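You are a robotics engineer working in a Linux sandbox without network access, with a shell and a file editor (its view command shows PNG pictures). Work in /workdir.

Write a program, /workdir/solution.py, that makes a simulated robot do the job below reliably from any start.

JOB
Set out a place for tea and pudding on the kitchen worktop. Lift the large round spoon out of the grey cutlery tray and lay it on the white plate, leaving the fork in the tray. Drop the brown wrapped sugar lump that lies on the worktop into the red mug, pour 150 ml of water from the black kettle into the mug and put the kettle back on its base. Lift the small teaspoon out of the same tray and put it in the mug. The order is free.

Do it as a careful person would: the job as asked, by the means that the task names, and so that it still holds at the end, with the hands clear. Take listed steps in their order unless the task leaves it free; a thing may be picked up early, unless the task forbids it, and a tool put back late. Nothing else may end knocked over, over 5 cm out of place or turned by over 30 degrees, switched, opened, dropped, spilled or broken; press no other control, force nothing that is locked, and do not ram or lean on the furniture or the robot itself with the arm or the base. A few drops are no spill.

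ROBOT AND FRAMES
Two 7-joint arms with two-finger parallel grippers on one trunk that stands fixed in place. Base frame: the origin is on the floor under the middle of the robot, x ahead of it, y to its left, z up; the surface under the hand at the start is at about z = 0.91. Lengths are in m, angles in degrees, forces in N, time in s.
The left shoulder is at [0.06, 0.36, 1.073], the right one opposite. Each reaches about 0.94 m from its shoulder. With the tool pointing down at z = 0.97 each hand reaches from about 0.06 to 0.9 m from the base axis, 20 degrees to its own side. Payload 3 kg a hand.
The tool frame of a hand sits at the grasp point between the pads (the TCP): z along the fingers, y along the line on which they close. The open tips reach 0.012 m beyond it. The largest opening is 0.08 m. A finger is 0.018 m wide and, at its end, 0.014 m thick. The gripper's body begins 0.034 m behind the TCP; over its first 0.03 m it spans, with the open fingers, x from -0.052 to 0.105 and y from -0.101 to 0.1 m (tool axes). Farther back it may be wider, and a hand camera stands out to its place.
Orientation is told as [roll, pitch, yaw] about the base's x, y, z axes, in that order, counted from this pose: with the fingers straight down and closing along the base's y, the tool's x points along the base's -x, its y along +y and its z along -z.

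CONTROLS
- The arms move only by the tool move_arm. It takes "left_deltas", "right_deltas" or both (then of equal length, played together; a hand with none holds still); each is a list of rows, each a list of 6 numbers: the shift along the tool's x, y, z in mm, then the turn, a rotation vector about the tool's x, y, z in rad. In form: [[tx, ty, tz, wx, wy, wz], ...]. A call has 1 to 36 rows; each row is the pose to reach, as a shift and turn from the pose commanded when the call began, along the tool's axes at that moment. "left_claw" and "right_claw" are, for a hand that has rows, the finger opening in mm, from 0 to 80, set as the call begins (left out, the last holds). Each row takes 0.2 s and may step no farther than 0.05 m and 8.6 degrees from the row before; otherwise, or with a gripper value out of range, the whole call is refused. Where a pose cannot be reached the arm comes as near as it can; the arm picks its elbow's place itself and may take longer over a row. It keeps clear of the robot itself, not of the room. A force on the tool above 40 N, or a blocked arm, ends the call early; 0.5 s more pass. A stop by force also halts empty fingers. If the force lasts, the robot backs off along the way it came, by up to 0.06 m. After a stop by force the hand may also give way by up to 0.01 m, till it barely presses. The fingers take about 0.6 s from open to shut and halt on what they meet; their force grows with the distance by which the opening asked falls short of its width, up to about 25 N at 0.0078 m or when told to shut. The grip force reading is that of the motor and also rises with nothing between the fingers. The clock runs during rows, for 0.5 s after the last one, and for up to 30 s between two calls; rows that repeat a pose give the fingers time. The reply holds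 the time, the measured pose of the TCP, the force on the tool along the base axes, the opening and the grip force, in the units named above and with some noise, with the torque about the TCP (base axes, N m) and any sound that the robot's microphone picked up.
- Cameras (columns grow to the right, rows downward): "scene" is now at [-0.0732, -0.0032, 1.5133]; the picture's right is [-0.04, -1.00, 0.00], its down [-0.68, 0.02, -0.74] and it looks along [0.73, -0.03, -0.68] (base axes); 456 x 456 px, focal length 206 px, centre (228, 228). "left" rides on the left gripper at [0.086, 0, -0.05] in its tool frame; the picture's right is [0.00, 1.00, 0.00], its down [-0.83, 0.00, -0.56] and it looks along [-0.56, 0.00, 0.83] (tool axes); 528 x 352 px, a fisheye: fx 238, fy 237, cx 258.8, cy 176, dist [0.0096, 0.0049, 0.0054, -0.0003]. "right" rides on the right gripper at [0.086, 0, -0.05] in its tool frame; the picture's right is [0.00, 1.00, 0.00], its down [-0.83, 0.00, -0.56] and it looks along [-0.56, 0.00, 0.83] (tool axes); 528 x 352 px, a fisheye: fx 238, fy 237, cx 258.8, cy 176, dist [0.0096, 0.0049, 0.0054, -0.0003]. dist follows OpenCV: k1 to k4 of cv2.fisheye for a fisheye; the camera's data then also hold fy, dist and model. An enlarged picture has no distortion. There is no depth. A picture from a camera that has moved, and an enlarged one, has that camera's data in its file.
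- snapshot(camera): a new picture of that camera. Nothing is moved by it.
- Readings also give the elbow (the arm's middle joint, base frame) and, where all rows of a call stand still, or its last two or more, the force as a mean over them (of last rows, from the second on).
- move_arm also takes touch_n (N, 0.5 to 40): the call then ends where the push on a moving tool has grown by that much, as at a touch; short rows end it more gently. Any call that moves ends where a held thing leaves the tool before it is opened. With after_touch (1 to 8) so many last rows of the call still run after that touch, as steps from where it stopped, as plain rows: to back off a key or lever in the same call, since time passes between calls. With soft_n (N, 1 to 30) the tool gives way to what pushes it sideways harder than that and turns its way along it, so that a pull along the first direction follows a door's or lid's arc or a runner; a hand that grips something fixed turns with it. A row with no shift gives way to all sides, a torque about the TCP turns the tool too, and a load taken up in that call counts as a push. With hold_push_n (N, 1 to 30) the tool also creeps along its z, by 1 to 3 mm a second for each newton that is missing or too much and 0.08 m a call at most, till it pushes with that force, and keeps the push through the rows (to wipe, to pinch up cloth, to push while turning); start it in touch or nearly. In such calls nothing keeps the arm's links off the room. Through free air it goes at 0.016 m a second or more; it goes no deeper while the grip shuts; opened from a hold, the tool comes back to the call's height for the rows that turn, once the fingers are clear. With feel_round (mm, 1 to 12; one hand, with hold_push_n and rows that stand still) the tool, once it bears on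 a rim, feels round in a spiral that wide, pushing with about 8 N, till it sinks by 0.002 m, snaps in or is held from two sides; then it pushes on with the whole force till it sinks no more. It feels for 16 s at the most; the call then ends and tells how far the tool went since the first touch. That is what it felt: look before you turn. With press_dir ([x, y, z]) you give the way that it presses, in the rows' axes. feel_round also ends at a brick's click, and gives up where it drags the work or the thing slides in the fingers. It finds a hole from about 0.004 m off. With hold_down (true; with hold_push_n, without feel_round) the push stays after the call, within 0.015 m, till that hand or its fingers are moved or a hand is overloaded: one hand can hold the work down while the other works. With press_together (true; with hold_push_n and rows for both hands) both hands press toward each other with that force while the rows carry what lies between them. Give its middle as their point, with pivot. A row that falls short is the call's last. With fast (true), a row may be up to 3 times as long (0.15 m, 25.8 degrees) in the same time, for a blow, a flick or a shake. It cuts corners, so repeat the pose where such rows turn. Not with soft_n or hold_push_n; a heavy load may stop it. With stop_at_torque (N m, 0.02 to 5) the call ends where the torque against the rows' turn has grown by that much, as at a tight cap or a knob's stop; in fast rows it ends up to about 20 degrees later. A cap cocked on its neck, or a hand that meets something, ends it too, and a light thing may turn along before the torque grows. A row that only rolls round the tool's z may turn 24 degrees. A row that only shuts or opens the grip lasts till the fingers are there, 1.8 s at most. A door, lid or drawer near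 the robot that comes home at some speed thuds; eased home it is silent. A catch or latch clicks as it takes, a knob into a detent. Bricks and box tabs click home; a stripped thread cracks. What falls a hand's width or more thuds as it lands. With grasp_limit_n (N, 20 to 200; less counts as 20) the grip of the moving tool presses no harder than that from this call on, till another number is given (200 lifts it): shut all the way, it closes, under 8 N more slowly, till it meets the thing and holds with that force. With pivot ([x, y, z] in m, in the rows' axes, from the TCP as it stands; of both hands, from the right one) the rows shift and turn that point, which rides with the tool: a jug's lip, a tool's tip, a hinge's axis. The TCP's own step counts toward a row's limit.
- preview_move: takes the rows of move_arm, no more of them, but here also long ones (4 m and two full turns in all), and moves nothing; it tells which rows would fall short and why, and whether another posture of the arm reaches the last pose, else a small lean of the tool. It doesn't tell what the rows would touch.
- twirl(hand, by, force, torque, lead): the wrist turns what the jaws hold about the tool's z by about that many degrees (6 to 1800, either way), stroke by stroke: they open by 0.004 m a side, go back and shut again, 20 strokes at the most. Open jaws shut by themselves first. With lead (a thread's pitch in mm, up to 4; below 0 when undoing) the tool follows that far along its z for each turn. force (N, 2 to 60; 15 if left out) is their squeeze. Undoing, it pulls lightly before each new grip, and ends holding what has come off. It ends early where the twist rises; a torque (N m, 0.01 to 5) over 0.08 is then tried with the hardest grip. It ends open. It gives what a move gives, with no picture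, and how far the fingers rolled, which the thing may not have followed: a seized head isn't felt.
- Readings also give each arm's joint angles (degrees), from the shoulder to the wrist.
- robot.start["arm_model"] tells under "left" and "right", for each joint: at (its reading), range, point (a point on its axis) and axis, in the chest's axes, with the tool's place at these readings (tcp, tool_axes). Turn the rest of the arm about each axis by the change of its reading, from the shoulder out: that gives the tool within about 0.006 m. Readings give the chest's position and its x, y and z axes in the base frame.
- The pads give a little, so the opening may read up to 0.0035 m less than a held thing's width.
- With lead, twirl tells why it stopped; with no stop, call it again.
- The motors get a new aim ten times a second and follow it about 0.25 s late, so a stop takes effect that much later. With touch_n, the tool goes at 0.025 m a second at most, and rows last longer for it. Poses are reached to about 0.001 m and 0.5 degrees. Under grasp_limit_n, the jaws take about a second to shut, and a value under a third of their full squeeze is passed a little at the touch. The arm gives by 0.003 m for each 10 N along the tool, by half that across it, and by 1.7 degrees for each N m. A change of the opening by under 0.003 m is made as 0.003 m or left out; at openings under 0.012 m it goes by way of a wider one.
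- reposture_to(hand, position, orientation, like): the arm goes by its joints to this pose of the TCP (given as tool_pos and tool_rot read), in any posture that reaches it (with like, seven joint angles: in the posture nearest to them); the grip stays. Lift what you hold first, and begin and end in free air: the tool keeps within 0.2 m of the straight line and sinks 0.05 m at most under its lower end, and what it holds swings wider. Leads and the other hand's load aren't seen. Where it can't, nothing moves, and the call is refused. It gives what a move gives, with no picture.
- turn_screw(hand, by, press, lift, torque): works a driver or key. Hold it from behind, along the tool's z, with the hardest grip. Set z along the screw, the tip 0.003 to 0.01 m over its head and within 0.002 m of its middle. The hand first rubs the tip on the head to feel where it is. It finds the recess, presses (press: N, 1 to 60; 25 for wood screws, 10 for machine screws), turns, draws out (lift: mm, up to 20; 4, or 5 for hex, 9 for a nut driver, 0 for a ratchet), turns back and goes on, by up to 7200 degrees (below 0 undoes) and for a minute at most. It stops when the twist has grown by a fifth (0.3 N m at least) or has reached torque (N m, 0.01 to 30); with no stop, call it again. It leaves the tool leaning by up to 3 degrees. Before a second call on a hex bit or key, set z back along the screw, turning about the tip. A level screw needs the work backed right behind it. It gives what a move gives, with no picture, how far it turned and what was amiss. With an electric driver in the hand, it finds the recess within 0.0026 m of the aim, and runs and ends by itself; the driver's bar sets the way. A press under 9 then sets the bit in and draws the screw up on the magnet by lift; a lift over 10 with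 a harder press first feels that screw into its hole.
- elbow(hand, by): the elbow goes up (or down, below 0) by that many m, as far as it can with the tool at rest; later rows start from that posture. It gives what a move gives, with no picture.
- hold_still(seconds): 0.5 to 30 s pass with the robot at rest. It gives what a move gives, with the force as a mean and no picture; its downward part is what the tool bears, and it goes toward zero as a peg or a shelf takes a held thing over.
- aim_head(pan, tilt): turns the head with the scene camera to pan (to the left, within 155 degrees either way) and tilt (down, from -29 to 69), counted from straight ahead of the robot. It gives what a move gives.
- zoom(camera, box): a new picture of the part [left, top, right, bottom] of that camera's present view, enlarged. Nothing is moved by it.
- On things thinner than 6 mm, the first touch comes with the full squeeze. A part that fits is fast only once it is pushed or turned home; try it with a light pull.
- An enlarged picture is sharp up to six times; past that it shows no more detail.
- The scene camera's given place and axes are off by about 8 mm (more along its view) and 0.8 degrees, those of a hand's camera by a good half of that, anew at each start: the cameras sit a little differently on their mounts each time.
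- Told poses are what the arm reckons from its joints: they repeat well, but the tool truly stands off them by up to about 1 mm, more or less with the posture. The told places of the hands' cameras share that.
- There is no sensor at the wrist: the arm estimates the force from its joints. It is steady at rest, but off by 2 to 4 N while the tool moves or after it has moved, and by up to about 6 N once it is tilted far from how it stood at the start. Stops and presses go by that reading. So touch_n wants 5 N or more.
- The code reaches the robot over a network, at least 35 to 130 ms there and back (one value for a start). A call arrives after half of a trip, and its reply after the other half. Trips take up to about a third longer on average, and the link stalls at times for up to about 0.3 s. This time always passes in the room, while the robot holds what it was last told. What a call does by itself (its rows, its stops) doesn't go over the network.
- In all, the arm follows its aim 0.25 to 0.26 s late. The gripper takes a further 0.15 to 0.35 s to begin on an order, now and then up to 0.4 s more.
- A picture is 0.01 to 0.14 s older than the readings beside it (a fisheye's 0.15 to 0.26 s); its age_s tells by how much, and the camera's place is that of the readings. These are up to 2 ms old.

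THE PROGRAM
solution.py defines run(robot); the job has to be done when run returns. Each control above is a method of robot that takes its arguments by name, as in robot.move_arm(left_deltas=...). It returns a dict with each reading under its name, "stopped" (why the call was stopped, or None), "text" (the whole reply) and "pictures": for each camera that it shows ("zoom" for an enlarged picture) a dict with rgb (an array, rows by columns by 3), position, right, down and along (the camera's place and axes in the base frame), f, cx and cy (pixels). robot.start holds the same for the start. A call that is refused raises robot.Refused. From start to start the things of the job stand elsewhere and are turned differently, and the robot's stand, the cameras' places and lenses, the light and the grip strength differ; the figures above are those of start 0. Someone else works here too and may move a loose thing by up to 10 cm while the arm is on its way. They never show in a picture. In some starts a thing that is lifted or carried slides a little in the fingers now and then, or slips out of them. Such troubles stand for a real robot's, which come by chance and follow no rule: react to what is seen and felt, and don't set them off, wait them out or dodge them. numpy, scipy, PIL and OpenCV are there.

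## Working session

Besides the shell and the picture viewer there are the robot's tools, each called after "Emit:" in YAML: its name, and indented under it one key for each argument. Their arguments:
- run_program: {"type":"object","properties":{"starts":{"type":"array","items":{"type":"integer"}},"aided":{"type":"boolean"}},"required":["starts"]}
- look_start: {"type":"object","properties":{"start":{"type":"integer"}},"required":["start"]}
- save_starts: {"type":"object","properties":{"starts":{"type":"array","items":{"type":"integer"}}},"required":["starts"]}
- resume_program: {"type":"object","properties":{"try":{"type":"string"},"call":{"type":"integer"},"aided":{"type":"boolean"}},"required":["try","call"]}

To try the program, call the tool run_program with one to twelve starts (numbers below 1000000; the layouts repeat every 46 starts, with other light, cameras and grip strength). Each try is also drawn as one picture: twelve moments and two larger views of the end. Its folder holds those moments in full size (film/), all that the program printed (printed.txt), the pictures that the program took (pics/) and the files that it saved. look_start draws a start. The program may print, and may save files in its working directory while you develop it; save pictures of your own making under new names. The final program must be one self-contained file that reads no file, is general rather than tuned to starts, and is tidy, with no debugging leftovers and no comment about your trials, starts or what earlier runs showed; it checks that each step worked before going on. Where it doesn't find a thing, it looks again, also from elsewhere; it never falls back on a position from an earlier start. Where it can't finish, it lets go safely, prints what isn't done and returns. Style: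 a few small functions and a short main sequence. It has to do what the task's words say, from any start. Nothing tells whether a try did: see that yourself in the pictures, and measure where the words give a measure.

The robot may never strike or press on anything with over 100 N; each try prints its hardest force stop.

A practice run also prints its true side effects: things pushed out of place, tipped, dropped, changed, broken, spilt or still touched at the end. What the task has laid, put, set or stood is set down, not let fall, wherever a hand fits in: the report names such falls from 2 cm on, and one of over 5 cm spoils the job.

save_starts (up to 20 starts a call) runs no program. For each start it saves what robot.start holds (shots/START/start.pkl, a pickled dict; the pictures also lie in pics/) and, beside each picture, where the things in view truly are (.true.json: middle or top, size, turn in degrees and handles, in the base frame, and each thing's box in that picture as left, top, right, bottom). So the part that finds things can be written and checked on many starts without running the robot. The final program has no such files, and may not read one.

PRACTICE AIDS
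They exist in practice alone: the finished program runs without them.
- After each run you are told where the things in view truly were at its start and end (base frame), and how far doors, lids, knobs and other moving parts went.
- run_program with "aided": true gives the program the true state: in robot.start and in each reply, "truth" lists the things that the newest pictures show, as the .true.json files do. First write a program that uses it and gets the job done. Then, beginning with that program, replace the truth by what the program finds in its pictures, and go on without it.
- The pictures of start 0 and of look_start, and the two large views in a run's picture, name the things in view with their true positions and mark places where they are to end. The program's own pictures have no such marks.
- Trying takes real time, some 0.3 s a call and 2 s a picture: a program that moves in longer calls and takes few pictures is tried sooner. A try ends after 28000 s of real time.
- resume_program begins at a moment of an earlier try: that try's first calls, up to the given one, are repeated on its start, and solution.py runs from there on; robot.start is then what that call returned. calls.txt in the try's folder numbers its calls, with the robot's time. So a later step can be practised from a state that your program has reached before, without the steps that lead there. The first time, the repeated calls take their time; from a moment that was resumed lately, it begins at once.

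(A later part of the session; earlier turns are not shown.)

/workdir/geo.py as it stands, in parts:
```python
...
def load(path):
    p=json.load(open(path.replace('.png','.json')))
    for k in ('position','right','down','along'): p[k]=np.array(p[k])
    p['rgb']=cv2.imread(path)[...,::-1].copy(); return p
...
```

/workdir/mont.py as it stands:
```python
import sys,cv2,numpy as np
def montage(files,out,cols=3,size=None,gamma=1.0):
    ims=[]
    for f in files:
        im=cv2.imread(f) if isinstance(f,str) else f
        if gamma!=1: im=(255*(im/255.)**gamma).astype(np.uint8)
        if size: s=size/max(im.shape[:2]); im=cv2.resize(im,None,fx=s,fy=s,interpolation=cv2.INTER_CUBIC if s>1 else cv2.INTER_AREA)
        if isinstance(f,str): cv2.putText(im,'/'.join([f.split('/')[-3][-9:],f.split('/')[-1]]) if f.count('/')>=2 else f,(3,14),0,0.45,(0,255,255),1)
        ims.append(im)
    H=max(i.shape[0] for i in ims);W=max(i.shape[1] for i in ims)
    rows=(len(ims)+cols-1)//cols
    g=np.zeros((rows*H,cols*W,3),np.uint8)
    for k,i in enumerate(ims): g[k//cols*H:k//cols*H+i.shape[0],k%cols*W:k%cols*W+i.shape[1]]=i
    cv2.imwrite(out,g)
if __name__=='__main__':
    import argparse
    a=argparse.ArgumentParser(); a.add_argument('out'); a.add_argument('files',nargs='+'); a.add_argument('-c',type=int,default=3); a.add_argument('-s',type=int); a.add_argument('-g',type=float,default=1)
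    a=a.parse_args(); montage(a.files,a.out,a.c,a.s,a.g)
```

```bash
cd /workdir && cat src/kdev.py src/devtools.py src/exp1.py && cat tst.py geo.py layouts.py
```

```text
LIP = np.array([-0.06, 0, 0.196])
KETTLE_HULL = np.array([(r * np.cos(a), r * np.sin(a), z) for r, z in ((0.076, 0), (0.074, 0.075), (0.071, 0.15), (0.052, 0.208))
                        for a in np.radians(np.arange(0, 360, 45))] + [(-0.009, 0, 0.242), (0.056, -0.098, 0.022)])
def pinch(aside, dip, spin):
    return shift(0.108, 0, 0.18) @ tool(180, 52) @ turn('x', aside) @ turn('y', dip) @ turn('z', spin)
def cage(aside, height=0.124):
    return shift(0.1165, 0, height) @ tool(180 - aside, 87, 180) @ shift(z=0.021)
def stroke(arm, kettle, by, n=500):
    aside, dip, spin = RNG.uniform(-40, 62, n), RNG.uniform(-5, 20, n), RNG.choice([0, 0, 0, 180], n)
    grip = pinch(aside, dip, spin)
    for share in (1, 0.5, 0.3):
        path = [kettle @ grip @ shift(z=-0.04)] + [kettle @ turn('z', a) @ grip for a in np.linspace(0, by * share, 7)]
        merit, i, q = arm.choose(path, but=['kettle'], cost=np.abs(aside) * 1e-4)
        if merit > 0.025:
            return merit, by * share, grip[i], q, aside[i], dip[i]
def pouring(mug, heading, tilt):
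    back, up = np.interp(tilt, [45, 70], [0.06, 0.015]), np.interp(tilt, [45, 70, 85], [0.13, 0.06, 0.035])
    return shift(*mug) @ turn('z', heading + 180) @ shift(back, 0, up) @ turn('y', -tilt) @ shift(*-LIP)
def carry(kettle, mug, heading, bow):
    raised, over = shift(z=0.05) @ kettle, pouring(mug, heading, 45)
    start, change = heading_of(kettle), wrap(heading + 180 - heading_of(kettle))
    a, b = (place(pose, [LIP])[..., 0, :] for pose in (raised, over))
    return [frame(np.eye(3), a + (b - a) * u + bow * np.sin(np.pi * u)) @ turn('z', start + change * u) @ turn('y', -45 * u * u) @ shift(*-LIP) for u in np.linspace(0, 1, 12)]
import sys; sys.path.insert(0,'/workdir')
import dev, geo
np.set_printoptions(suppress=True,precision=1,linewidth=200)
class Truth:
    def __init__(s,readings): s.rd=readings; s.T={}
    def __call__(s,name):
        for t in s.rd.get('truth',[]): s.T[t['name']]=t
        return s.T.get(name)
    def kettle(s):
        t=dev.kettle_true(s.rd['truth']); return None if t is None else frame(t[1],t[0])
    def mug(s):
        m=s('mug'); c=np.array(m['centre'])-.0195*dev.rot(dev.Z,m['yaw'])@dev.X; c[2]=1.002; return c
    def K(s):
        k=s('kettle'); return shift(*k['centre'][:2])@turn('z',k['yaw']+78)@shift(-.006,.0284)
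def zoomat(robot,rd,cam,P,half):
    r=robot.snapshot(camera=cam); rd.update(r); p=r['pictures'][cam]
    u,v=geo.proj(p,P); H,W=p['rgb'].shape[:2]
    u=np.clip(u,half,W-half); v=np.clip(v,half,H-half)
    return robot.zoom(camera=cam,box=[int(u-half),int(v-half),int(u+half),int(v+half)])['pictures']['zoom']
def run(robot):
    rd=dict(robot.start); sp=Space(); T=Truth(rd); K=T.K(); sp.room=K@shift(.17,-.375)
    L,A=Arm(robot,'left',sp,rd),Arm(robot,'right',sp,rd); L.other,A.other=A,L; h='right'
    mug=T.mug(); k=K@shift(z=.926)@turn('z',-78)
    sp.things={'kettle':(spot(K),.075,1.17),'low':(spot(K@shift(-.25,0)),.7,.96),'mug':(mug,.07,1.002)}
    def kt(tag=''):
        k=T.kettle()
        if k is None: print(tag,'unseen'); return
        G=np.linalg.inv(k)@A.pose; R=k[:3,:3]
        print(tag,'t',rd['t'],'x',(spot(k)-spot(K)-(0,0,.926))*1000,'az %.1f'%heading_of(k),'tcp',spot(G)*1000,'tool z',np.degrees([np.arctan2(G[1,2],-G[0,2]),np.arcsin(G[2,2])]),'roll',np.degrees(np.arcsin(G[2,1])).round(1),'tilt',np.degrees([np.arctan2(R[2,0],R[2,2]),np.arcsin(R[2,1])]),'w',A.read('width'),'F',A.read('contact_force'))
        return k
    L.go(shift(.25,.5,1.25)@tool(0))
    want=135
    while abs(wrap(want-heading_of(k)))>8:
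        by=(want-heading_of(k))%360-360 if abs(wrap(want-heading_of(k)))>90 else wrap(want-heading_of(k))
        m,by,G,q,*r=stroke(A,k,by); print(m,by,q,r)
        sp.things['kettle handle']=(spot(k@shift(.105)),.015,1.13)
        A.grip(48); A.travel(q); A.note(robot.snapshot(camera=h)); A.go(k@G,step=.01); A.grip(0); kt('pinch')
        for u in (0,.5):
            A.go(*[k@turn('z',a)@G for a in np.linspace(u,u+.5,8)[1:]*by]); kt('turn')
        A.grip(48); A.go(A.pose@shift(z=-.05)); k=kt('free'); print(T('kettle base'))
    sp.things['kettle handle']=(spot(k@shift(.105)),.015,1.13)
    G=cage(np.full(200,-30.)); m,i,q=A.choose([k@G@shift(z=-.08),k@G],but=['kettle']); print(m,q); G=G[0]
    A.travel(q); A.note(robot.snapshot(camera=h)); A.go(k@G,step=.01); A.grip(0); kt('shut')
    for dz in (.03,.06):
        A.go(shift(z=dz)@k@G,step=.005,rest=2); k1=kt(dz)
    G=np.linalg.inv(k1)@A.pose; A.load=place(np.linalg.inv(G),KETTLE_HULL); sp.things['mug']=(mug,.04,.99)
    N=200; hh=RNG.uniform(-120,-30,N); bow=RNG.uniform([-.15,-.05,0],[0,.05,.05],(N,3))
    path=carry(k1,mug,hh,bow)
    m,i,q=A.choose([p@G for p in path+[pouring(mug,hh,t) for t in range(53,110,8)]],A.q,but=['kettle']); print('plan',m,hh[i]); assert m>0
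    A.go(*[p[i]@G for p in path],step=.02,swing=3); kt('over'); hh=hh[i]
    for t in (55,62,68,72):
        A.go(pouring(mug,hh,t)@G,step=.01,swing=2,rest=2); k=kt(t); G=np.linalg.inv(k)@A.pose
    zoomat(robot,rd,h,mug,50)
    for t in np.arange(72,100,2):
        A.go(pouring(mug,hh,t)@G,step=.01,swing=2); f0=A.read('contact_force')[2]; fs=[]
        for _ in range(5): A.note(robot.hold_still(seconds=.5)); fs.append(A.read('mean force')[2]-f0)
        kt(f'{t} df {np.round(fs,2).tolist()}'); print([l for l in rd['text'].split('\n') if ':' not in l or 'sound' in l], {k:v for k,v in T('mug').items() if k not in 'centre size yaw tilt foot_top_z handles box name'})
        if t>=76: zoomat(robot,rd,h,mug,50)
    A.go(*[pouring(mug,hh,t)@G for t in (85,70,55,45)],step=.02,swing=4); kt('back')
    zoomat(robot,rd,h,mug,50); zoomat(robot,rd,'scene',mug,40)
import geo, types, time, numpy as np
from layouts import truth
exec(open('src/a_motion.py').read())
np.set_printoptions(suppress=True,precision=3,linewidth=220)
def setup(s):
    st=geo.start(s); o,K=geo.kframe(s); robot=types.SimpleNamespace(start=st); sp=Space(); sp.room=frame(K,o)@shift(.17,-.375); rd=dict(st)
    L,R=Arm(robot,'left',sp,rd),Arm(robot,'right',sp,rd); L.other,R.other=R,L
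    return L,R,frame(K,o)
if __name__=='__main__':
    L,R,K=setup(0)
    print(R.pose,R.forward(R.q),L.pose,L.forward(L.q),R.clearance(R.q),L.clearance(L.q))
    import dev; print(dev.tool(30,40,50),tool(30,40,50))
    import kin; A=kin.Arm(geo.start(0),'right'); q=np.array([30,30,-30,100,130,60,40.]); print(A.fk(q),R.forward(q))
import json,pickle,numpy as np,cv2
from layouts import truth
def load(path):
    p=json.load(open(path.replace('.png','.json')))
    for k in ('position','right','down','along'): p[k]=np.array(p[k])
    p['rgb']=cv2.imread(path)[...,::-1].copy(); return p
def proj(p,X):
    d=np.asarray(X,float)-p['position']; x,y,z=d@p['right'],d@p['down'],d@p['along']
    if p.get('model')=='fisheye':
        r=np.hypot(x,y)+1e-12; th=np.arctan2(r,z); k=p['dist']
        td=th*(1+k[0]*th**2+k[1]*th**4+k[2]*th**6+k[3]*th**8)
        return np.stack([p['cx']+p['f']*td*x/r,p['cy']+p['fy']*td*y/r],-1)
    return np.stack([p['cx']+p['f']*x/z,p['cy']+p.get('fy',p['f'])*y/z],-1)
def ray(p,uv):
    uv=np.asarray(uv,float); x=(uv[...,0]-p['cx'])/p['f']; y=(uv[...,1]-p['cy'])/p.get('fy',p['f'])
    z=np.ones_like(x)
    if p.get('model')=='fisheye':
        td=np.hypot(x,y)+1e-12; th=td.copy(); k=p['dist']
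        for _ in range(8): th=td/(1+k[0]*th**2+k[1]*th**4+k[2]*th**6+k[3]*th**8)
        x,y,z=np.sin(th)*x/td,np.sin(th)*y/td,np.cos(th)
    return x[...,None]*p['right']+y[...,None]*p['down']+z[...,None]*p['along']
def onz(p,uv,z):
    d=ray(p,uv); return p['position']+d*((z-p['position'][2])/d[...,2])[...,None]
def kframe(s):
    k=truth(s%46)['kettle']; a=np.radians(k['yaw']+78)
    R=np.array([[np.cos(a),-np.sin(a),0],[np.sin(a),np.cos(a),0],[0,0,1]])
    o=np.array([*k['centre'][:2],0])+R@np.array([-0.006,0.029,0])
    return o,R
def start(s): return pickle.load(open(f'shots/{s}/start.pkl','rb'))
import json,pickle,glob,numpy as np
def truth(s):
    th={}
    for c in ['scene','left','right']:
        for t in json.load(open(f'shots/{s}/pics/000_{c}.true.json'))['things']:
            th[t['name']]=t
    return th
if __name__=='__main__':
  seen=set()
  for s in range(46):
    for n,t in truth(s).items():
        if n not in seen: seen.add(n); print(s,t)
  for s in range(46):
    th=truth(s); k=th['kettle']; a=np.radians(k['yaw']+78); R=np.array([[np.cos(a),np.sin(a)],[-np.sin(a),np.cos(a)]])
    o=np.array(k['centre'][:2])
    f=lambda p:R@(np.array(p[:2])-o)
    out=f'{s:2d} robot {f([0,0]).round(3)} {np.degrees(a):.0f} '
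    for n in ['spoon tray','spoon','teaspoon','side plate','wrapped sugar lump','mug']:
        if n in th: out+=f"{n[:6]} {f(th[n]['centre']).round(3)} "
    d=pickle.load(open(f'shots/{s}/start.pkl','rb'))
    print(out, 'mugyaw',round(th['mug']['yaw']-np.degrees(a)),th['mug']['size'],th['kettle']['size'],d['pictures']['scene']['f'],d['pictures']['left']['f'])
```

```bash
cd /workdir && sed -i "s/,'low':(spot(K@shift(-.25,0)),.7,.96)/,'low':(spot(K@shift(-.25,0.15)),.3,.95)/" src/exp1.py && cat src/a_motion.py src/kdev.py src/devtools.py src/exp1.py > solution.py && grep -n "'low'" solution.py
```

```text
334:    sp.things={'kettle':(spot(K),.075,1.17),'low':(spot(K@shift(-.25,0.15)),.3,.95),'mug':(mug,.07,1.002)}
```

Emit:
run_program:
  starts: [29,24]
  aided: true

```text
start 29: the program crashed; ended at 57 s after 31 calls; force stops 0; side effects: kettle is still touched; picture: runs/018_start29/film.png
truly, at the start (base frame, m): spoon middle [0.55, 0.175, 0.917], turned 0.0 degrees; side plate middle [0.481, -0.023, 0.921], turned -14.0 degrees; wrapped sugar lump middle [0.525, -0.4, 0.916], turned 63.0 degrees; mug middle [0.478, -0.234, 0.956], turned -27.0 degrees; kettle middle [0.816, -0.114, 1.03], turned -78.0 degrees; teaspoon middle [0.55, 0.265, 0.917], turned 0.0 degrees; spoon tray middle [0.55, 0.23, 0.925], turned 90.0 degrees; fork middle [0.55, 0.315, 0.917], turned 0.0 degrees; kettle lid middle [0.811, -0.089, 1.136], turned to -0.0 degrees (shut 0.0, open 82.0); kettle switch middle [0.73, -0.157, 0.948], turned to 0.0 degrees (shut 0.0, open 14.0)
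truly, at the end (base frame, m): spoon middle [0.55, 0.175, 0.917], turned 0.0 degrees; side plate middle [0.481, -0.023, 0.921], turned -14.0 degrees; wrapped sugar lump middle [0.525, -0.4, 0.916], turned 63.0 degrees; mug middle [0.478, -0.234, 0.956], turned -27.0 degrees; kettle middle [0.777, -0.064, 1.051], turned 132.0 degrees; teaspoon middle [0.55, 0.265, 0.917], turned 0.0 degrees; kettle lid middle [0.801, -0.084, 1.155], turned to -0.0 degrees (shut 0.0, open 82.0); kettle switch middle [0.824, 0.017, 0.967], turned to 0.0 degrees (shut 0.0, open 14.0); kettle base middle [0.81, -0.085, 0.921], turned -78.0 degrees; spoon tray middle [0.55, 0.23, 0.925], turned 90.0 degrees; kettle cord middle [0.897, 0.284, 0.945]; cutlery drawer middle [0.598, -0.19, 0.797], slid to 0.0 (shut 0.0, open 0.42); fork middle [0.55, 0.315, 0.917], turned 0.0 degrees
truly, parts that move: kettle lid turns from 0 (shut) to 82 (open) degrees: -0 at the start, -0 to -0 on the way, -0 at the end; kettle switch turns from 0 (shut) to 14 (open) degrees: 0 at the start, 0 to 0 on the way, 0 at the end; cutlery drawer slides from 0 (shut) to 420 (open) mm: 0 at the start, 0 to 0 on the way, 0 at the end; portion drawer slides from 0 (shut) to 420 (open) mm: 0 at the start, 0 to 0 on the way, 0 at the end
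 2.  -1.2]
turn t 18.9 x [-3.2 -5.4  1.4] az -110.7 tcp [106.1  -1.6 179.1] tool z [ 71.  -37.6] roll -26.8 tilt [0.9 1.1] w 0.0249 F [ 5.2 -2.4  4.2]
turn t 20.9 x [-5.   0.1  0.7] az -147.1 tcp [105.8  -1.9 179.5] tool z [ 72.4 -37.4] roll -27.5 tilt [0.4 0.7] w 0.0249 F [ 3.6 -4.9  5.6]
free t 24.3 x [-4.4 -0.2 -0. ] az -147.5 tcp [116.1 -43.7 207. ] tool z [ 72.7 -36.7] roll -28.9 tilt [0.1 0.2] w 0.0479 F [5.1 0.7 0.3]
{'name': 'kettle base', 'centre': [0.81, -0.085, 0.921], 'size': [0.172, 0.172, 0.023], 'yaw': -78.0, 'tilt': 0, 'foot_top_z': [0.91, 0.933]}
0.05624261150540986 -77.4977059649143 [ 67.2   4.4 -46.5 122.5  42.8   9.8 -47.9] [np.float64(4.040052417051285), np.float64(4.863684252453842)]
pinch t 35.5 x [-4.1  0.4  0.1] az -147.1 tcp [108.1  -0.1 180.7] tool z [  6.2 -42.9] roll -2.7 tilt [-0.   0.1] w 0.023 F [3.1 0.8 2.9]
turn t 37.5 x [-4.1 -2.   0.4] az 174.1 tcp [108.2  -0.1 180.7] tool z [  5.5 -43.1] roll -2.2 tilt [-0.2  0.3] w 0.023 F [ 3.9 -4.   3.7]
turn t 39.5 x [-4.9  1.3  0.3] az 135.6 tcp [108.2   0.3 180.7] tool z [  6.1 -42.5] roll -2.4 tilt [-0.1  0.3] w 0.023 F [-0.6 -2.9  4.3]
free t 42.6 x [-4.   1.2  0. ] az 135.5 tcp [146.3  -5.7 212.7] tool z [  6.3 -42.4] roll -2.7 tilt [-0. -0.] w 0.0479 F [ 5.9  0.6 -1. ]
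{'name': 'kettle base', 'centre': [0.81, -0.085, 0.921], 'size': [0.172, 0.172, 0.023], 'yaw': -78.0, 'tilt': 0, 'foot_top_z': [0.91, 0.933]}
0.05502058699622003 [101.6  57.3 -77.4 109.3 -75.3  23.4 -40.1]
shut t 52.5 x [-3.7  1.4 -0.1] az 135.1 tcp [ 98.7  -9.2 122.7] tool z [-30.3  -2.8] roll -0.2 tilt [ 0.2 -0. ] w 0.0 F [ 5.3 -1.4  1.6]
0.03 t 54.8 x [-4.   2.5 -0. ] az 134.9 tcp [ 96.5  -9.1 153.3] tool z [-30.4  -3. ] roll 0.1 tilt [-0. -0.] w 0.0 F [ 5.8 -2.5  0.7]
0.06 t 57.0 x [-21.1   0.7  20. ] az 131.7 tcp [ 96.9  -9.3 158.2] tool z [-34.    0.7] roll -0.8 tilt [3.1 2.7] w 0.0 F [  5.3  -0.9 -10. ]
plan -inf -86.17769384394222
Traceback (most recent call last):
  File "solution.py", line 359, in run
    m,i,q=A.choose([p@G for p in path+[pouring(mug,hh,t) for t in range(53,110,8)]],A.q,but=['kettle']); print('plan',m,hh[i]); assert m>0
                                                                                                                                       ^^^
AssertionError

start 24: the program ran to its end; ended at 166 s after 151 calls; force stops 0; side effects: kettle tipped; kettle is still touched; picture: runs/018_start24/film.png
truly, at the start (base frame, m): spoon middle [0.55, 0.175, 0.917], turned 0.0 degrees; side plate middle [0.51, -0.01, 0.921], turned 0.0 degrees; wrapped sugar lump middle [0.647, -0.319, 0.916], turned 42.0 degrees; mug middle [0.499, -0.182, 0.956], turned -25.0 degrees; kettle middle [0.816, -0.114, 1.03], turned -78.0 degrees; teaspoon middle [0.55, 0.265, 0.917], turned 0.0 degrees; spoon tray middle [0.55, 0.23, 0.925], turned 90.0 degrees; fork middle [0.55, 0.315, 0.917], turned 0.0 degrees; kettle lid middle [0.811, -0.089, 1.136], turned to -0.0 degrees (shut 0.0, open 82.0)
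truly, at the end (base frame, m): spoon middle [0.55, 0.175, 0.917], turned 0.0 degrees; side plate middle [0.51, -0.01, 0.921], turned 0.0 degrees; wrapped sugar lump middle [0.647, -0.319, 0.916], turned 42.0 degrees; mug middle [0.499, -0.182, 0.956], turned -25.0 degrees; kettle middle [0.543, 0.019, 1.119], turned 73.0 degrees; kettle base top [0.81, -0.085, 0.927], turned 0.0 degrees; teaspoon middle [0.55, 0.265, 0.917], turned 0.0 degrees; kettle lid middle [0.517, -0.071, 1.175], turned to -0.0 degrees (shut 0.0, open 82.0); kettle switch middle [0.654, 0.064, 1.078], turned to -0.0 degrees (shut 0.0, open 14.0); spoon tray middle [0.55, 0.23, 0.925], turned 90.0 degrees; kettle base middle [0.81, -0.085, 0.921], turned -78.0 degrees; fork middle [0.55, 0.315, 0.917], turned 0.0 degrees
truly, parts that move: kettle lid turns from 0 (shut) to 82 (open) degrees: -0 at the start, -0 to 0.1 on the way, -0 at the end; cutlery drawer slides from 0 (shut) to 420 (open) mm: 0 at the start, 0 to 0 on the way, 0 at the end; kettle switch turns from 0 (shut) to 14 (open) degrees: 0 at the start, 0 to 0 on the way, -0 at the end; portion drawer slides from 0 (shut) to 420 (open) mm: 0 at the start, 0 to 0 on the way, 0 at the end
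, 0.46] t 84.4 x [-259.2  120.7  132.4] az 73.4 tcp [ 98.5 -10.3 142.6] tool z [-37.6  -6.8] roll -4.0 tilt [73.7 -0.5] w 0.0 F [ -0.1   0.1 -10.7]
[] {}
76 df [-0.02, -0.02, -0.01, 0.0, 0.0] t 91.3 x [-260.7  120.2  136.2] az 72.0 tcp [ 98.3 -10.6 142.4] tool z [-37.8  -6.8] roll -3.9 tilt [75.5 -0.1] w 0.0 F [  0.   -1.2 -11.4]
[] {}
78 df [0.12, 0.12, 0.12, 0.11, 0.11] t 97.7 x [-261.1  120.   141.6] az 71.0 tcp [ 98.9 -10.3 142.1] tool z [-38.1  -6.8] roll -3.9 tilt [78.   0.1] w 0.0 F [  0.7   0.4 -10.5]
[] {}
80 df [-0.03, -0.02, -0.03, -0.01, 0.0] t 104.7 x [-260.7  117.9  142.6] az 69.8 tcp [ 98.8 -10.3 142.5] tool z [-38.2  -6.8] roll -4.0 tilt [79.7  0.4] w 0.0 F [ 0.3 -0.5 -9.4]
[] {}
82 df [-0.2, -0.18, -0.18, -0.16, -0.16] t 111.1 x [-261.   117.5  147.5] az 70.6 tcp [ 98.7 -10.7 142.7] tool z [-38.   -7.2] roll -4.0 tilt [81.6  0.1] w 0.0 F [  1.   -0.3 -10.6]
[] {}
84 df [0.1, 0.11, 0.11, 0.11, 0.12] t 117.2 x [-261.7  116.1  150.3] az 70.7 tcp [ 98.8 -10.7 142.6] tool z [-38.2  -7.2] roll -4.1 tilt [83.1  0.1] w 0.0 F [  1.5  -0.2 -10.4]
[] {}
86 df [-0.33, -0.31, -0.32, -0.31, -0.29] t 123.6 x [-263.6  114.6  155.3] az 66.3 tcp [ 98.9 -10.9 142.3] tool z [-37.9  -7.5] roll -3.9 tilt [85.3  0.5] w 0.0 F [  0.7   0.3 -10.7]
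[] {}
88 df [-0.08, -0.01, 0.04, 0.06, 0.1] t 130.1 x [-262.3  112.   162.3] az 71.5 tcp [ 98.8 -10.8 142.2] tool z [-38.1  -7.5] roll -4.1 tilt [87.1 -0. ] w 0.0 F [  1.4  -2.  -11.1]
[] {}
90 df [0.36, 0.51, 0.61, 0.7, 0.76] t 136.6 x [-264.   110.5  168.8] az 39.0 tcp [ 98.7 -10.5 142.7] tool z [-38.3  -7.5] roll -4.0 tilt [89.1  0.6] w 0.0 F [ 1.3 -0.5 -9.3]
[] {}
92 df [-0.1, 0.06, 0.18, 0.26, 0.32] t 142.9 x [-263.2  108.8  175.8] az -76.7 tcp [ 98.7 -10.8 142.2] tool z [-38.6  -7.7] roll -4.0 tilt [91.1  0.7] w 0.0 F [ 0.1 -0.8 -9.8]
[] {}
94 df [0.12, 0.24, 0.32, 0.38, 0.41] t 149.1 x [-265.8  106.3  182.4] az -98.8 tcp [ 98.6 -10.7 142.6] tool z [-38.4  -7.9] roll -4.0 tilt [93.2  0.6] w 0.0 F [ 0.  -1.  -9.1]
[] {}
96 df [0.1, 0.33, 0.81, 0.88, 0.92] t 155.2 x [-265.3  103.6  188.1] az -96.2 tcp [ 99.  -10.7 142.2] tool z [-38.6  -7.8] roll -4.0 tilt [94.8  1.1] w 0.0 F [-0.8 -1.1 -8.1]
[] {}
98 df [0.32, 0.45, 0.54, 0.6, 0.62] t 161.6 x [-266.9  101.3  195. ] az -103.8 tcp [ 98.9 -10.7 142.1] tool z [-38.7  -7.7] roll -4.1 tilt [97.1  0.6] w 0.0 F [ 0.9 -0.4 -7.6]
[] {}
back t 165.4 x [-251.9  154.9   97.4] az 72.8 tcp [ 97.3 -10.3 159.4] tool z [-37.3  -5. ] roll -4.7 tilt [45.2  0.5] w 0.0 F [ 0.6 -0.6 -6.9]
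```

View /workdir/runs/018_start24/film.png

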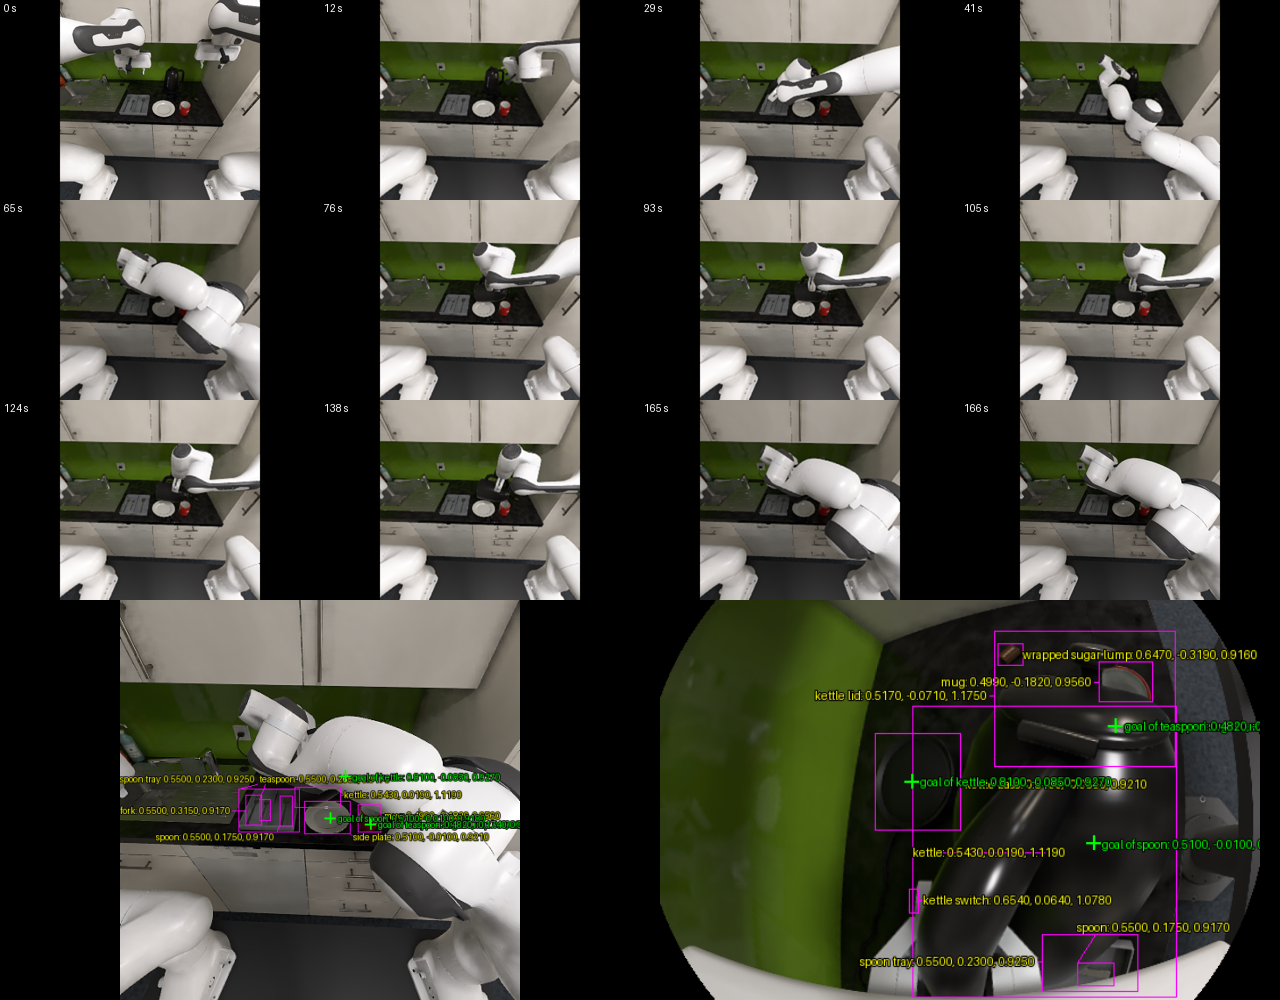

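```bash
cd /workdir && cut -c1-230 runs/018_start24/printed.txt | head -30; ls runs/018_start24/pics | grep png
```

```text
0.05033838678997891 -73.5 [ -8.5  20.8  23.7 100.7  45.   14.8 -99.6] [np.float64(50.7734266834931), np.float64(17.246631590917595)]
pinch t 17.7 x [ 0.9 -1.5 -0.1] az -76.6 tcp [105.7  -2.9 179.7] tool z [ 69.  -37.3] roll -27.3 tilt [ 0.1 -0. ] w 0.0249 F [-0.2  1.  -1.5]
turn t 19.7 x [-2.2 -4.9  0.9] az -110.9 tcp [105.6  -2.9 180. ] tool z [ 71.2 -37.6] roll -27.5 tilt [0.4 0.8] w 0.0249 F [ 1.8 -1.1  3.2]
turn t 21.7 x [-3.9  1.8  0. ] az -147.6 tcp [106.2  -2.8 180.1] tool z [ 71.8 -36.7] roll -27.9 tilt [0.  0.1] w 0.0249 F [-0.7 -5.9  6.5]
free t 24.7 x [-3.6  1.4  0.1] az -147.8 tcp [116.9 -42.8 206. ] tool z [ 72.6 -36.2] roll -29.3 tilt [-0.1  0.1] w 0.0478 F [ 0.4 -0.9  0.1]
{'name': 'kettle base', 'centre': [0.81, -0.085, 0.921], 'size': [0.172, 0.172, 0.023], 'yaw': -78.0, 'tilt': 0, 'foot_top_z': [0.91, 0.933]}
0.056233773041903565 -77.24081303420189 [ 67.4   4.6 -46.6 122.5  43.2   9.5 -47.7] [np.float64(4.040052417051285), np.float64(4.863684252453842)]
pinch t 35.0 x [-3.7  0.8 -0. ] az -147.9 tcp [108.3  -0.3 179.7] tool z [  5.  -42.8] roll -2.2 tilt [0.1 0.2] w 0.0229 F [ 0.5 -2.7 -0.3]
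turn t 37.0 x [-4.   1.2 -0.1] az 174.0 tcp [108.3  -0.4 179.5] tool z [  5.9 -42.8] roll -2.4 tilt [0.1 0. ] w 0.0229 F [-1.5 -2.   0.9]
turn t 38.9 x [-4.1  2.2 -0. ] az 135.6 tcp [108.5  -0.1 179.7] tool z [  6.1 -41.9] roll -2.4 tilt [0.1 0.2] w 0.0229 F [-4.1 -1.9  2. ]
free t 42.0 x [-3.   2.2  0. ] az 135.5 tcp [144.3  -3.4 213.1] tool z [  5.8 -42.3] roll -2.4 tilt [-0. -0.] w 0.0478 F [-0.5 -0.5  0.3]
{'name': 'kettle base', 'centre': [0.81, -0.085, 0.921], 'size': [0.172, 0.172, 0.023], 'yaw': -78.0, 'tilt': 0, 'foot_top_z': [0.91, 0.933]}
0.049163794225665275 [ 93.2  41.  -61.8 108.3 -90.7  38.5 -37.8]
shut t 52.0 x [-3.   1.6 -0. ] az 134.9 tcp [ 99.1  -9.1 123. ] tool z [-30.6  -3. ] roll -0.5 tilt [0.1 0.2] w 0.0 F [ 0.2 -2.2 -0.9]
0.03 t 54.1 x [-15.8   3.    4.6] az 131.8 tcp [ 98.6  -9.6 141. ] tool z [-33.9  -0.2] roll -0.4 tilt [3.4 1.6] w 0.0 F [ -0.3  -1.7 -11.6]
0.06 t 56.5 x [-17.6  -5.1  41.5] az 130.4 tcp [ 98.7 -10.1 141.3] tool z [-35.2   0.9] roll -0.6 tilt [1.3 3.1] w 0.0 F [ -0.3  -2.  -12. ]
plan 0.0481834286424908 -108.20344825527172
over t 64.5 x [-255.   142.   109.7] az 71.6 tcp [ 98.7 -10.2 141.9] tool z [-35.5   1.2] roll -1.0 tilt [44.9  0.4] w 0.0 F [  0.2  -0.1 -11.1]
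55 t 66.7 x [-256.2  135.9  114.9] az 71.5 tcp [ 98.3  -9.5 141.2] tool z [-35.1   0.7] roll -1.5 tilt [54.4  0.5] w 0.0 F [  0.4  -0.9 -10.5]
62 t 68.5 x [-258.8  117.3  111. ] az 68.0 tcp [ 98.6 -10.  142.4] tool z [-37.3  -5.1] roll -2.9 tilt [56.5  0.3] w 0.0 F [  0.1  -0.5 -10.4]
68 t 70.6 x [-261.3  120.3  121.3] az 70.6 tcp [ 98.8 -10.2 142.8] tool z [-37.6  -6.5] roll -3.8 tilt [66.4  0.4] w 0.0 F [  0.5  -0.3 -10.7]
72 t 72.2 x [-260.9  119.9  128.7] az 70.8 tcp [ 98.9 -10.1 142.6] tool z [-37.8  -6.6] roll -3.8 tilt [71.7  0.3] w 0.0 F [  0.2  -0.8 -10.8]
72 df [0.01, 0.02, 0.02, 0.02, 0.01] t 78.4 x [-260.1  120.4  129.3] az 73.0 tcp [ 98.8 -10.7 142.6] tool z [-37.4  -6.7] roll -4.0 tilt [72.  -0.3] w 0.0 F [  0.8  -0.7 -11.1]
[] {}
74 df [0.48, 0.47, 0.47, 0.47, 0.46] t 84.4 x [-259.2  120.7  132.4] az 73.4 tcp [ 98.5 -10.3 142.6] tool z [-37.6  -6.8] roll -4.0 tilt [73.7 -0.5] w 0.0 F [ -0.1   0.1 -10.7]
[] {}
76 df [-0.02, -0.02, -0.01, 0.0, 0.0] t 91.3 x [-260.7  120.2  136.2] az 72.0 tcp [ 98.3 -10.6 142.4] tool z [-37.8  -6.8] roll -3.9 tilt [75.5 -0.1] w 0.0 F [  0.   -1.2 -11.4]
[] {}
78 df [0.12, 0.12, 0.12, 0.11, 0.11] t 97.7 x [-261.1  120.   141.6] az 71.0 tcp [ 98.9 -10.3 142.1] tool z [-38.1  -6.8] roll -3.9 tilt [78.   0.1] w 0.0 F [  0.7   0.4 -10.5]
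[] {}
000_left.png
000_right.png
000_scene.png
009_right.png
022_right.png
035_right.png
048_right.png
049_zoom.png
071_right.png
072_zoom.png
080_right.png
081_zoom.png
090_right.png
091_zoom.png
099_right.png
100_zoom.png
108_right.png
109_zoom.png
117_right.png
118_zoom.png
125_right.png
127_zoom.png
134_right.png
135_zoom.png
143_right.png
144_zoom.png
152_right.png
153_zoom.png
161_right.png
162_zoom.png
169_right.png
170_zoom.png
173_right.png
174_zoom.png
175_scene.png
176_zoom.png
```

```bash
cd /workdir && python3 mont.py mine/m.png runs/018_start24/pics/{049,100,109,118,127,135,144,153,162,170,174,176}_zoom.png -c 4 -s 400 -g 1.3; python3 -c "
import geo; p=geo.load('runs/018_start24/pics/170_zoom.png'); print(p['rgb'].shape,{k:v for k,v in p.items() if k!='rgb'})"; cut -c1-230 runs/018_start24/printed.txt | tail -28 | grep -v '^\[\] {}' | cut -c1-60
```

```text
(528, 528, 3) {'position': array([ 0.4484, -0.213 ,  1.2171]), 'right': array([-0.7037,  0.3904, -0.5937]), 'down': array([-0.1329,  0.7485,  0.6497]), 'along': array([ 0.698 ,  0.5361, -0.4748]), 'f': 550.2, 'cx': -246.7, 'cy': 707.7, 'age_s': 0.232}
74 df [0.48, 0.47, 0.47, 0.47, 0.46] t 84.4 x [-259.2  120.7
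76 df [-0.02, -0.02, -0.01, 0.0, 0.0] t 91.3 x [-260.7  120.
78 df [0.12, 0.12, 0.12, 0.11, 0.11] t 97.7 x [-261.1  120. 
80 df [-0.03, -0.02, -0.03, -0.01, 0.0] t 104.7 x [-260.7  1
82 df [-0.2, -0.18, -0.18, -0.16, -0.16] t 111.1 x [-261.   
84 df [0.1, 0.11, 0.11, 0.11, 0.12] t 117.2 x [-261.7  116.1
86 df [-0.33, -0.31, -0.32, -0.31, -0.29] t 123.6 x [-263.6 
88 df [-0.08, -0.01, 0.04, 0.06, 0.1] t 130.1 x [-262.3  112
90 df [0.36, 0.51, 0.61, 0.7, 0.76] t 136.6 x [-264.   110.5
92 df [-0.1, 0.06, 0.18, 0.26, 0.32] t 142.9 x [-263.2  108.
94 df [0.12, 0.24, 0.32, 0.38, 0.41] t 149.1 x [-265.8  106.
96 df [0.1, 0.33, 0.81, 0.88, 0.92] t 155.2 x [-265.3  103.6
98 df [0.32, 0.45, 0.54, 0.6, 0.62] t 161.6 x [-266.9  101.3
back t 165.4 x [-251.9  154.9   97.4] az 72.8 tcp [ 97.3 -10
```

View /workdir/mine/m.png

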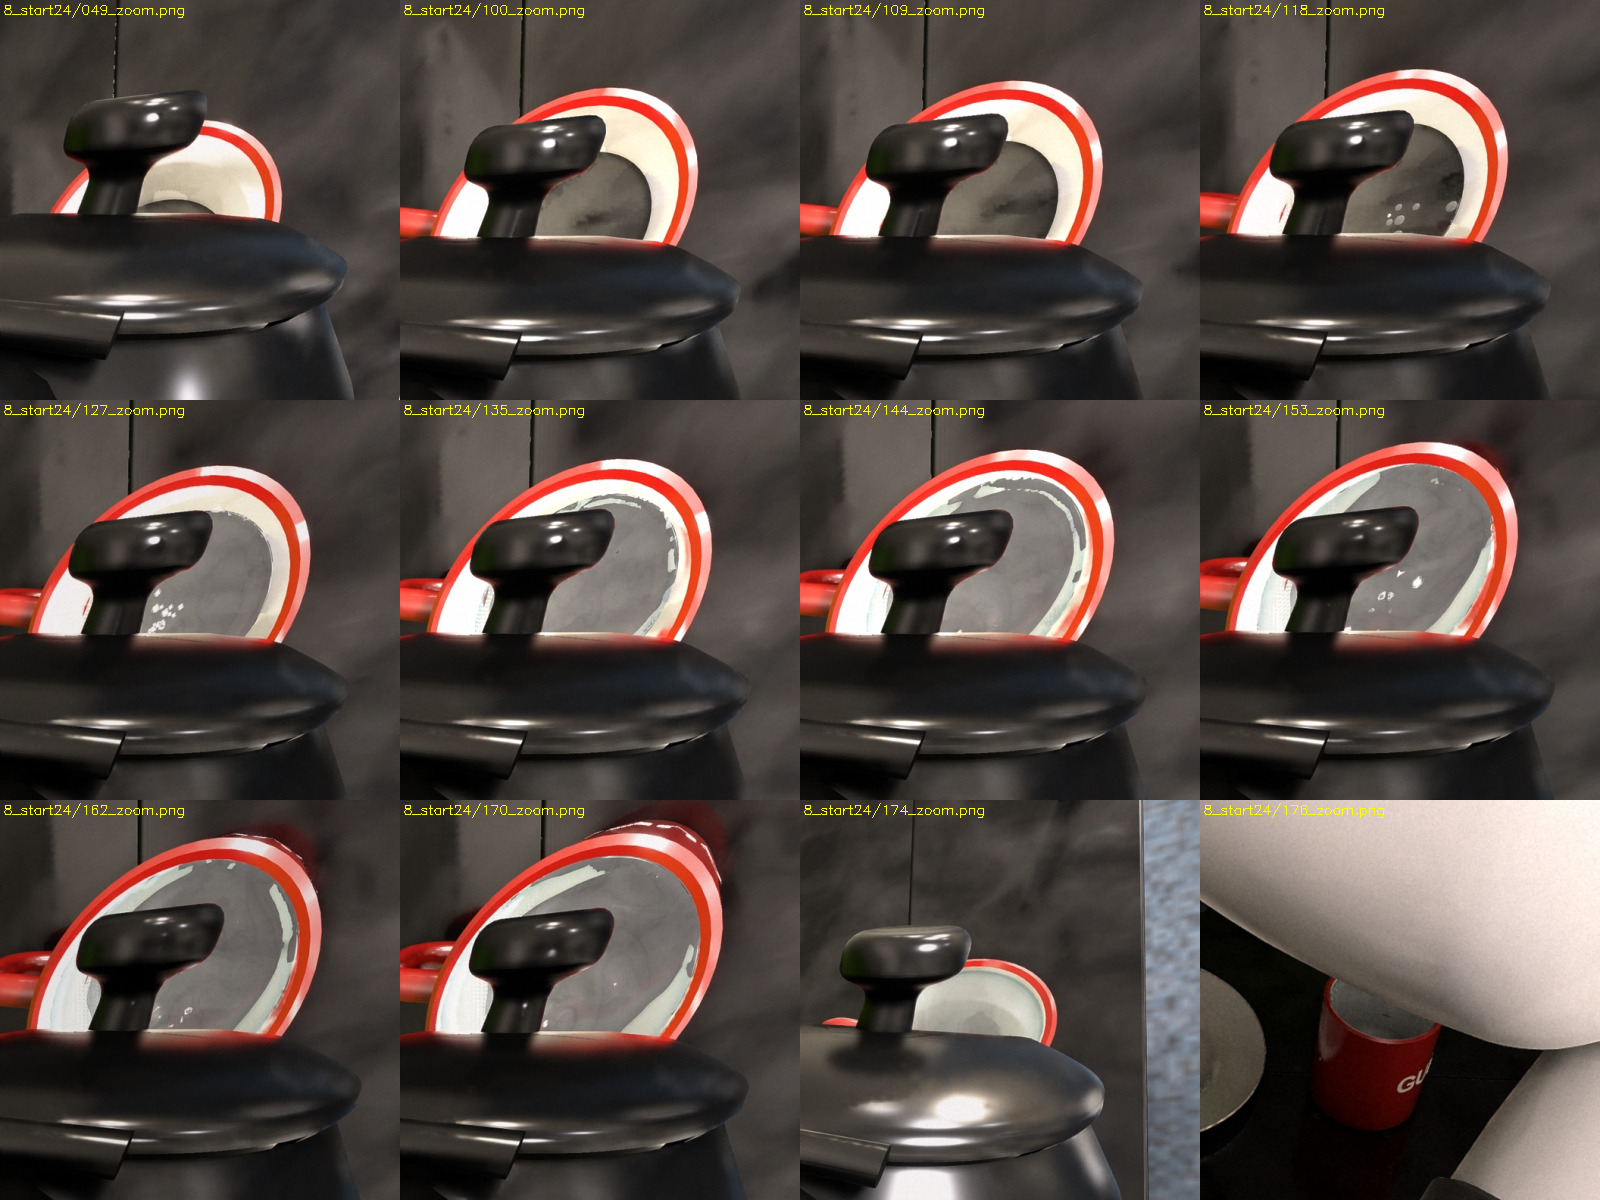

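```bash
cd /workdir && python3 mont.py mine/m.png shots/{0,6,45,7,12,21,33,38}/pics/000_scene.png -c 4 -s 456 -g 1.0; python3 mont.py mine/m2.png shots/{0,6,45,7,12,21}/pics/000_right.png shots/{0,6,45}/pics/000_left.png -c 3 -s 528 -g 1.0; cat mont.py
```

```text
import sys,cv2,numpy as np
def montage(files,out,cols=3,size=None,gamma=1.0):
    ims=[]
    for f in files:
        im=cv2.imread(f) if isinstance(f,str) else f
        if gamma!=1: im=(255*(im/255.)**gamma).astype(np.uint8)
        if size: s=size/max(im.shape[:2]); im=cv2.resize(im,None,fx=s,fy=s,interpolation=cv2.INTER_CUBIC if s>1 else cv2.INTER_AREA)
        if isinstance(f,str): cv2.putText(im,'/'.join([f.split('/')[-3][-9:],f.split('/')[-1]]) if f.count('/')>=2 else f,(3,14),0,0.45,(0,255,255),1)
        ims.append(im)
    H=max(i.shape[0] for i in ims);W=max(i.shape[1] for i in ims)
    rows=(len(ims)+cols-1)//cols
    g=np.zeros((rows*H,cols*W,3),np.uint8)
    for k,i in enumerate(ims): g[k//cols*H:k//cols*H+i.shape[0],k%cols*W:k%cols*W+i.shape[1]]=i
    cv2.imwrite(out,g)
if __name__=='__main__':
    import argparse
    a=argparse.ArgumentParser(); a.add_argument('out'); a.add_argument('files',nargs='+'); a.add_argument('-c',type=int,default=3); a.add_argument('-s',type=int); a.add_argument('-g',type=float,default=1)
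    a=a.parse_args(); montage(a.files,a.out,a.c,a.s,a.g)
```

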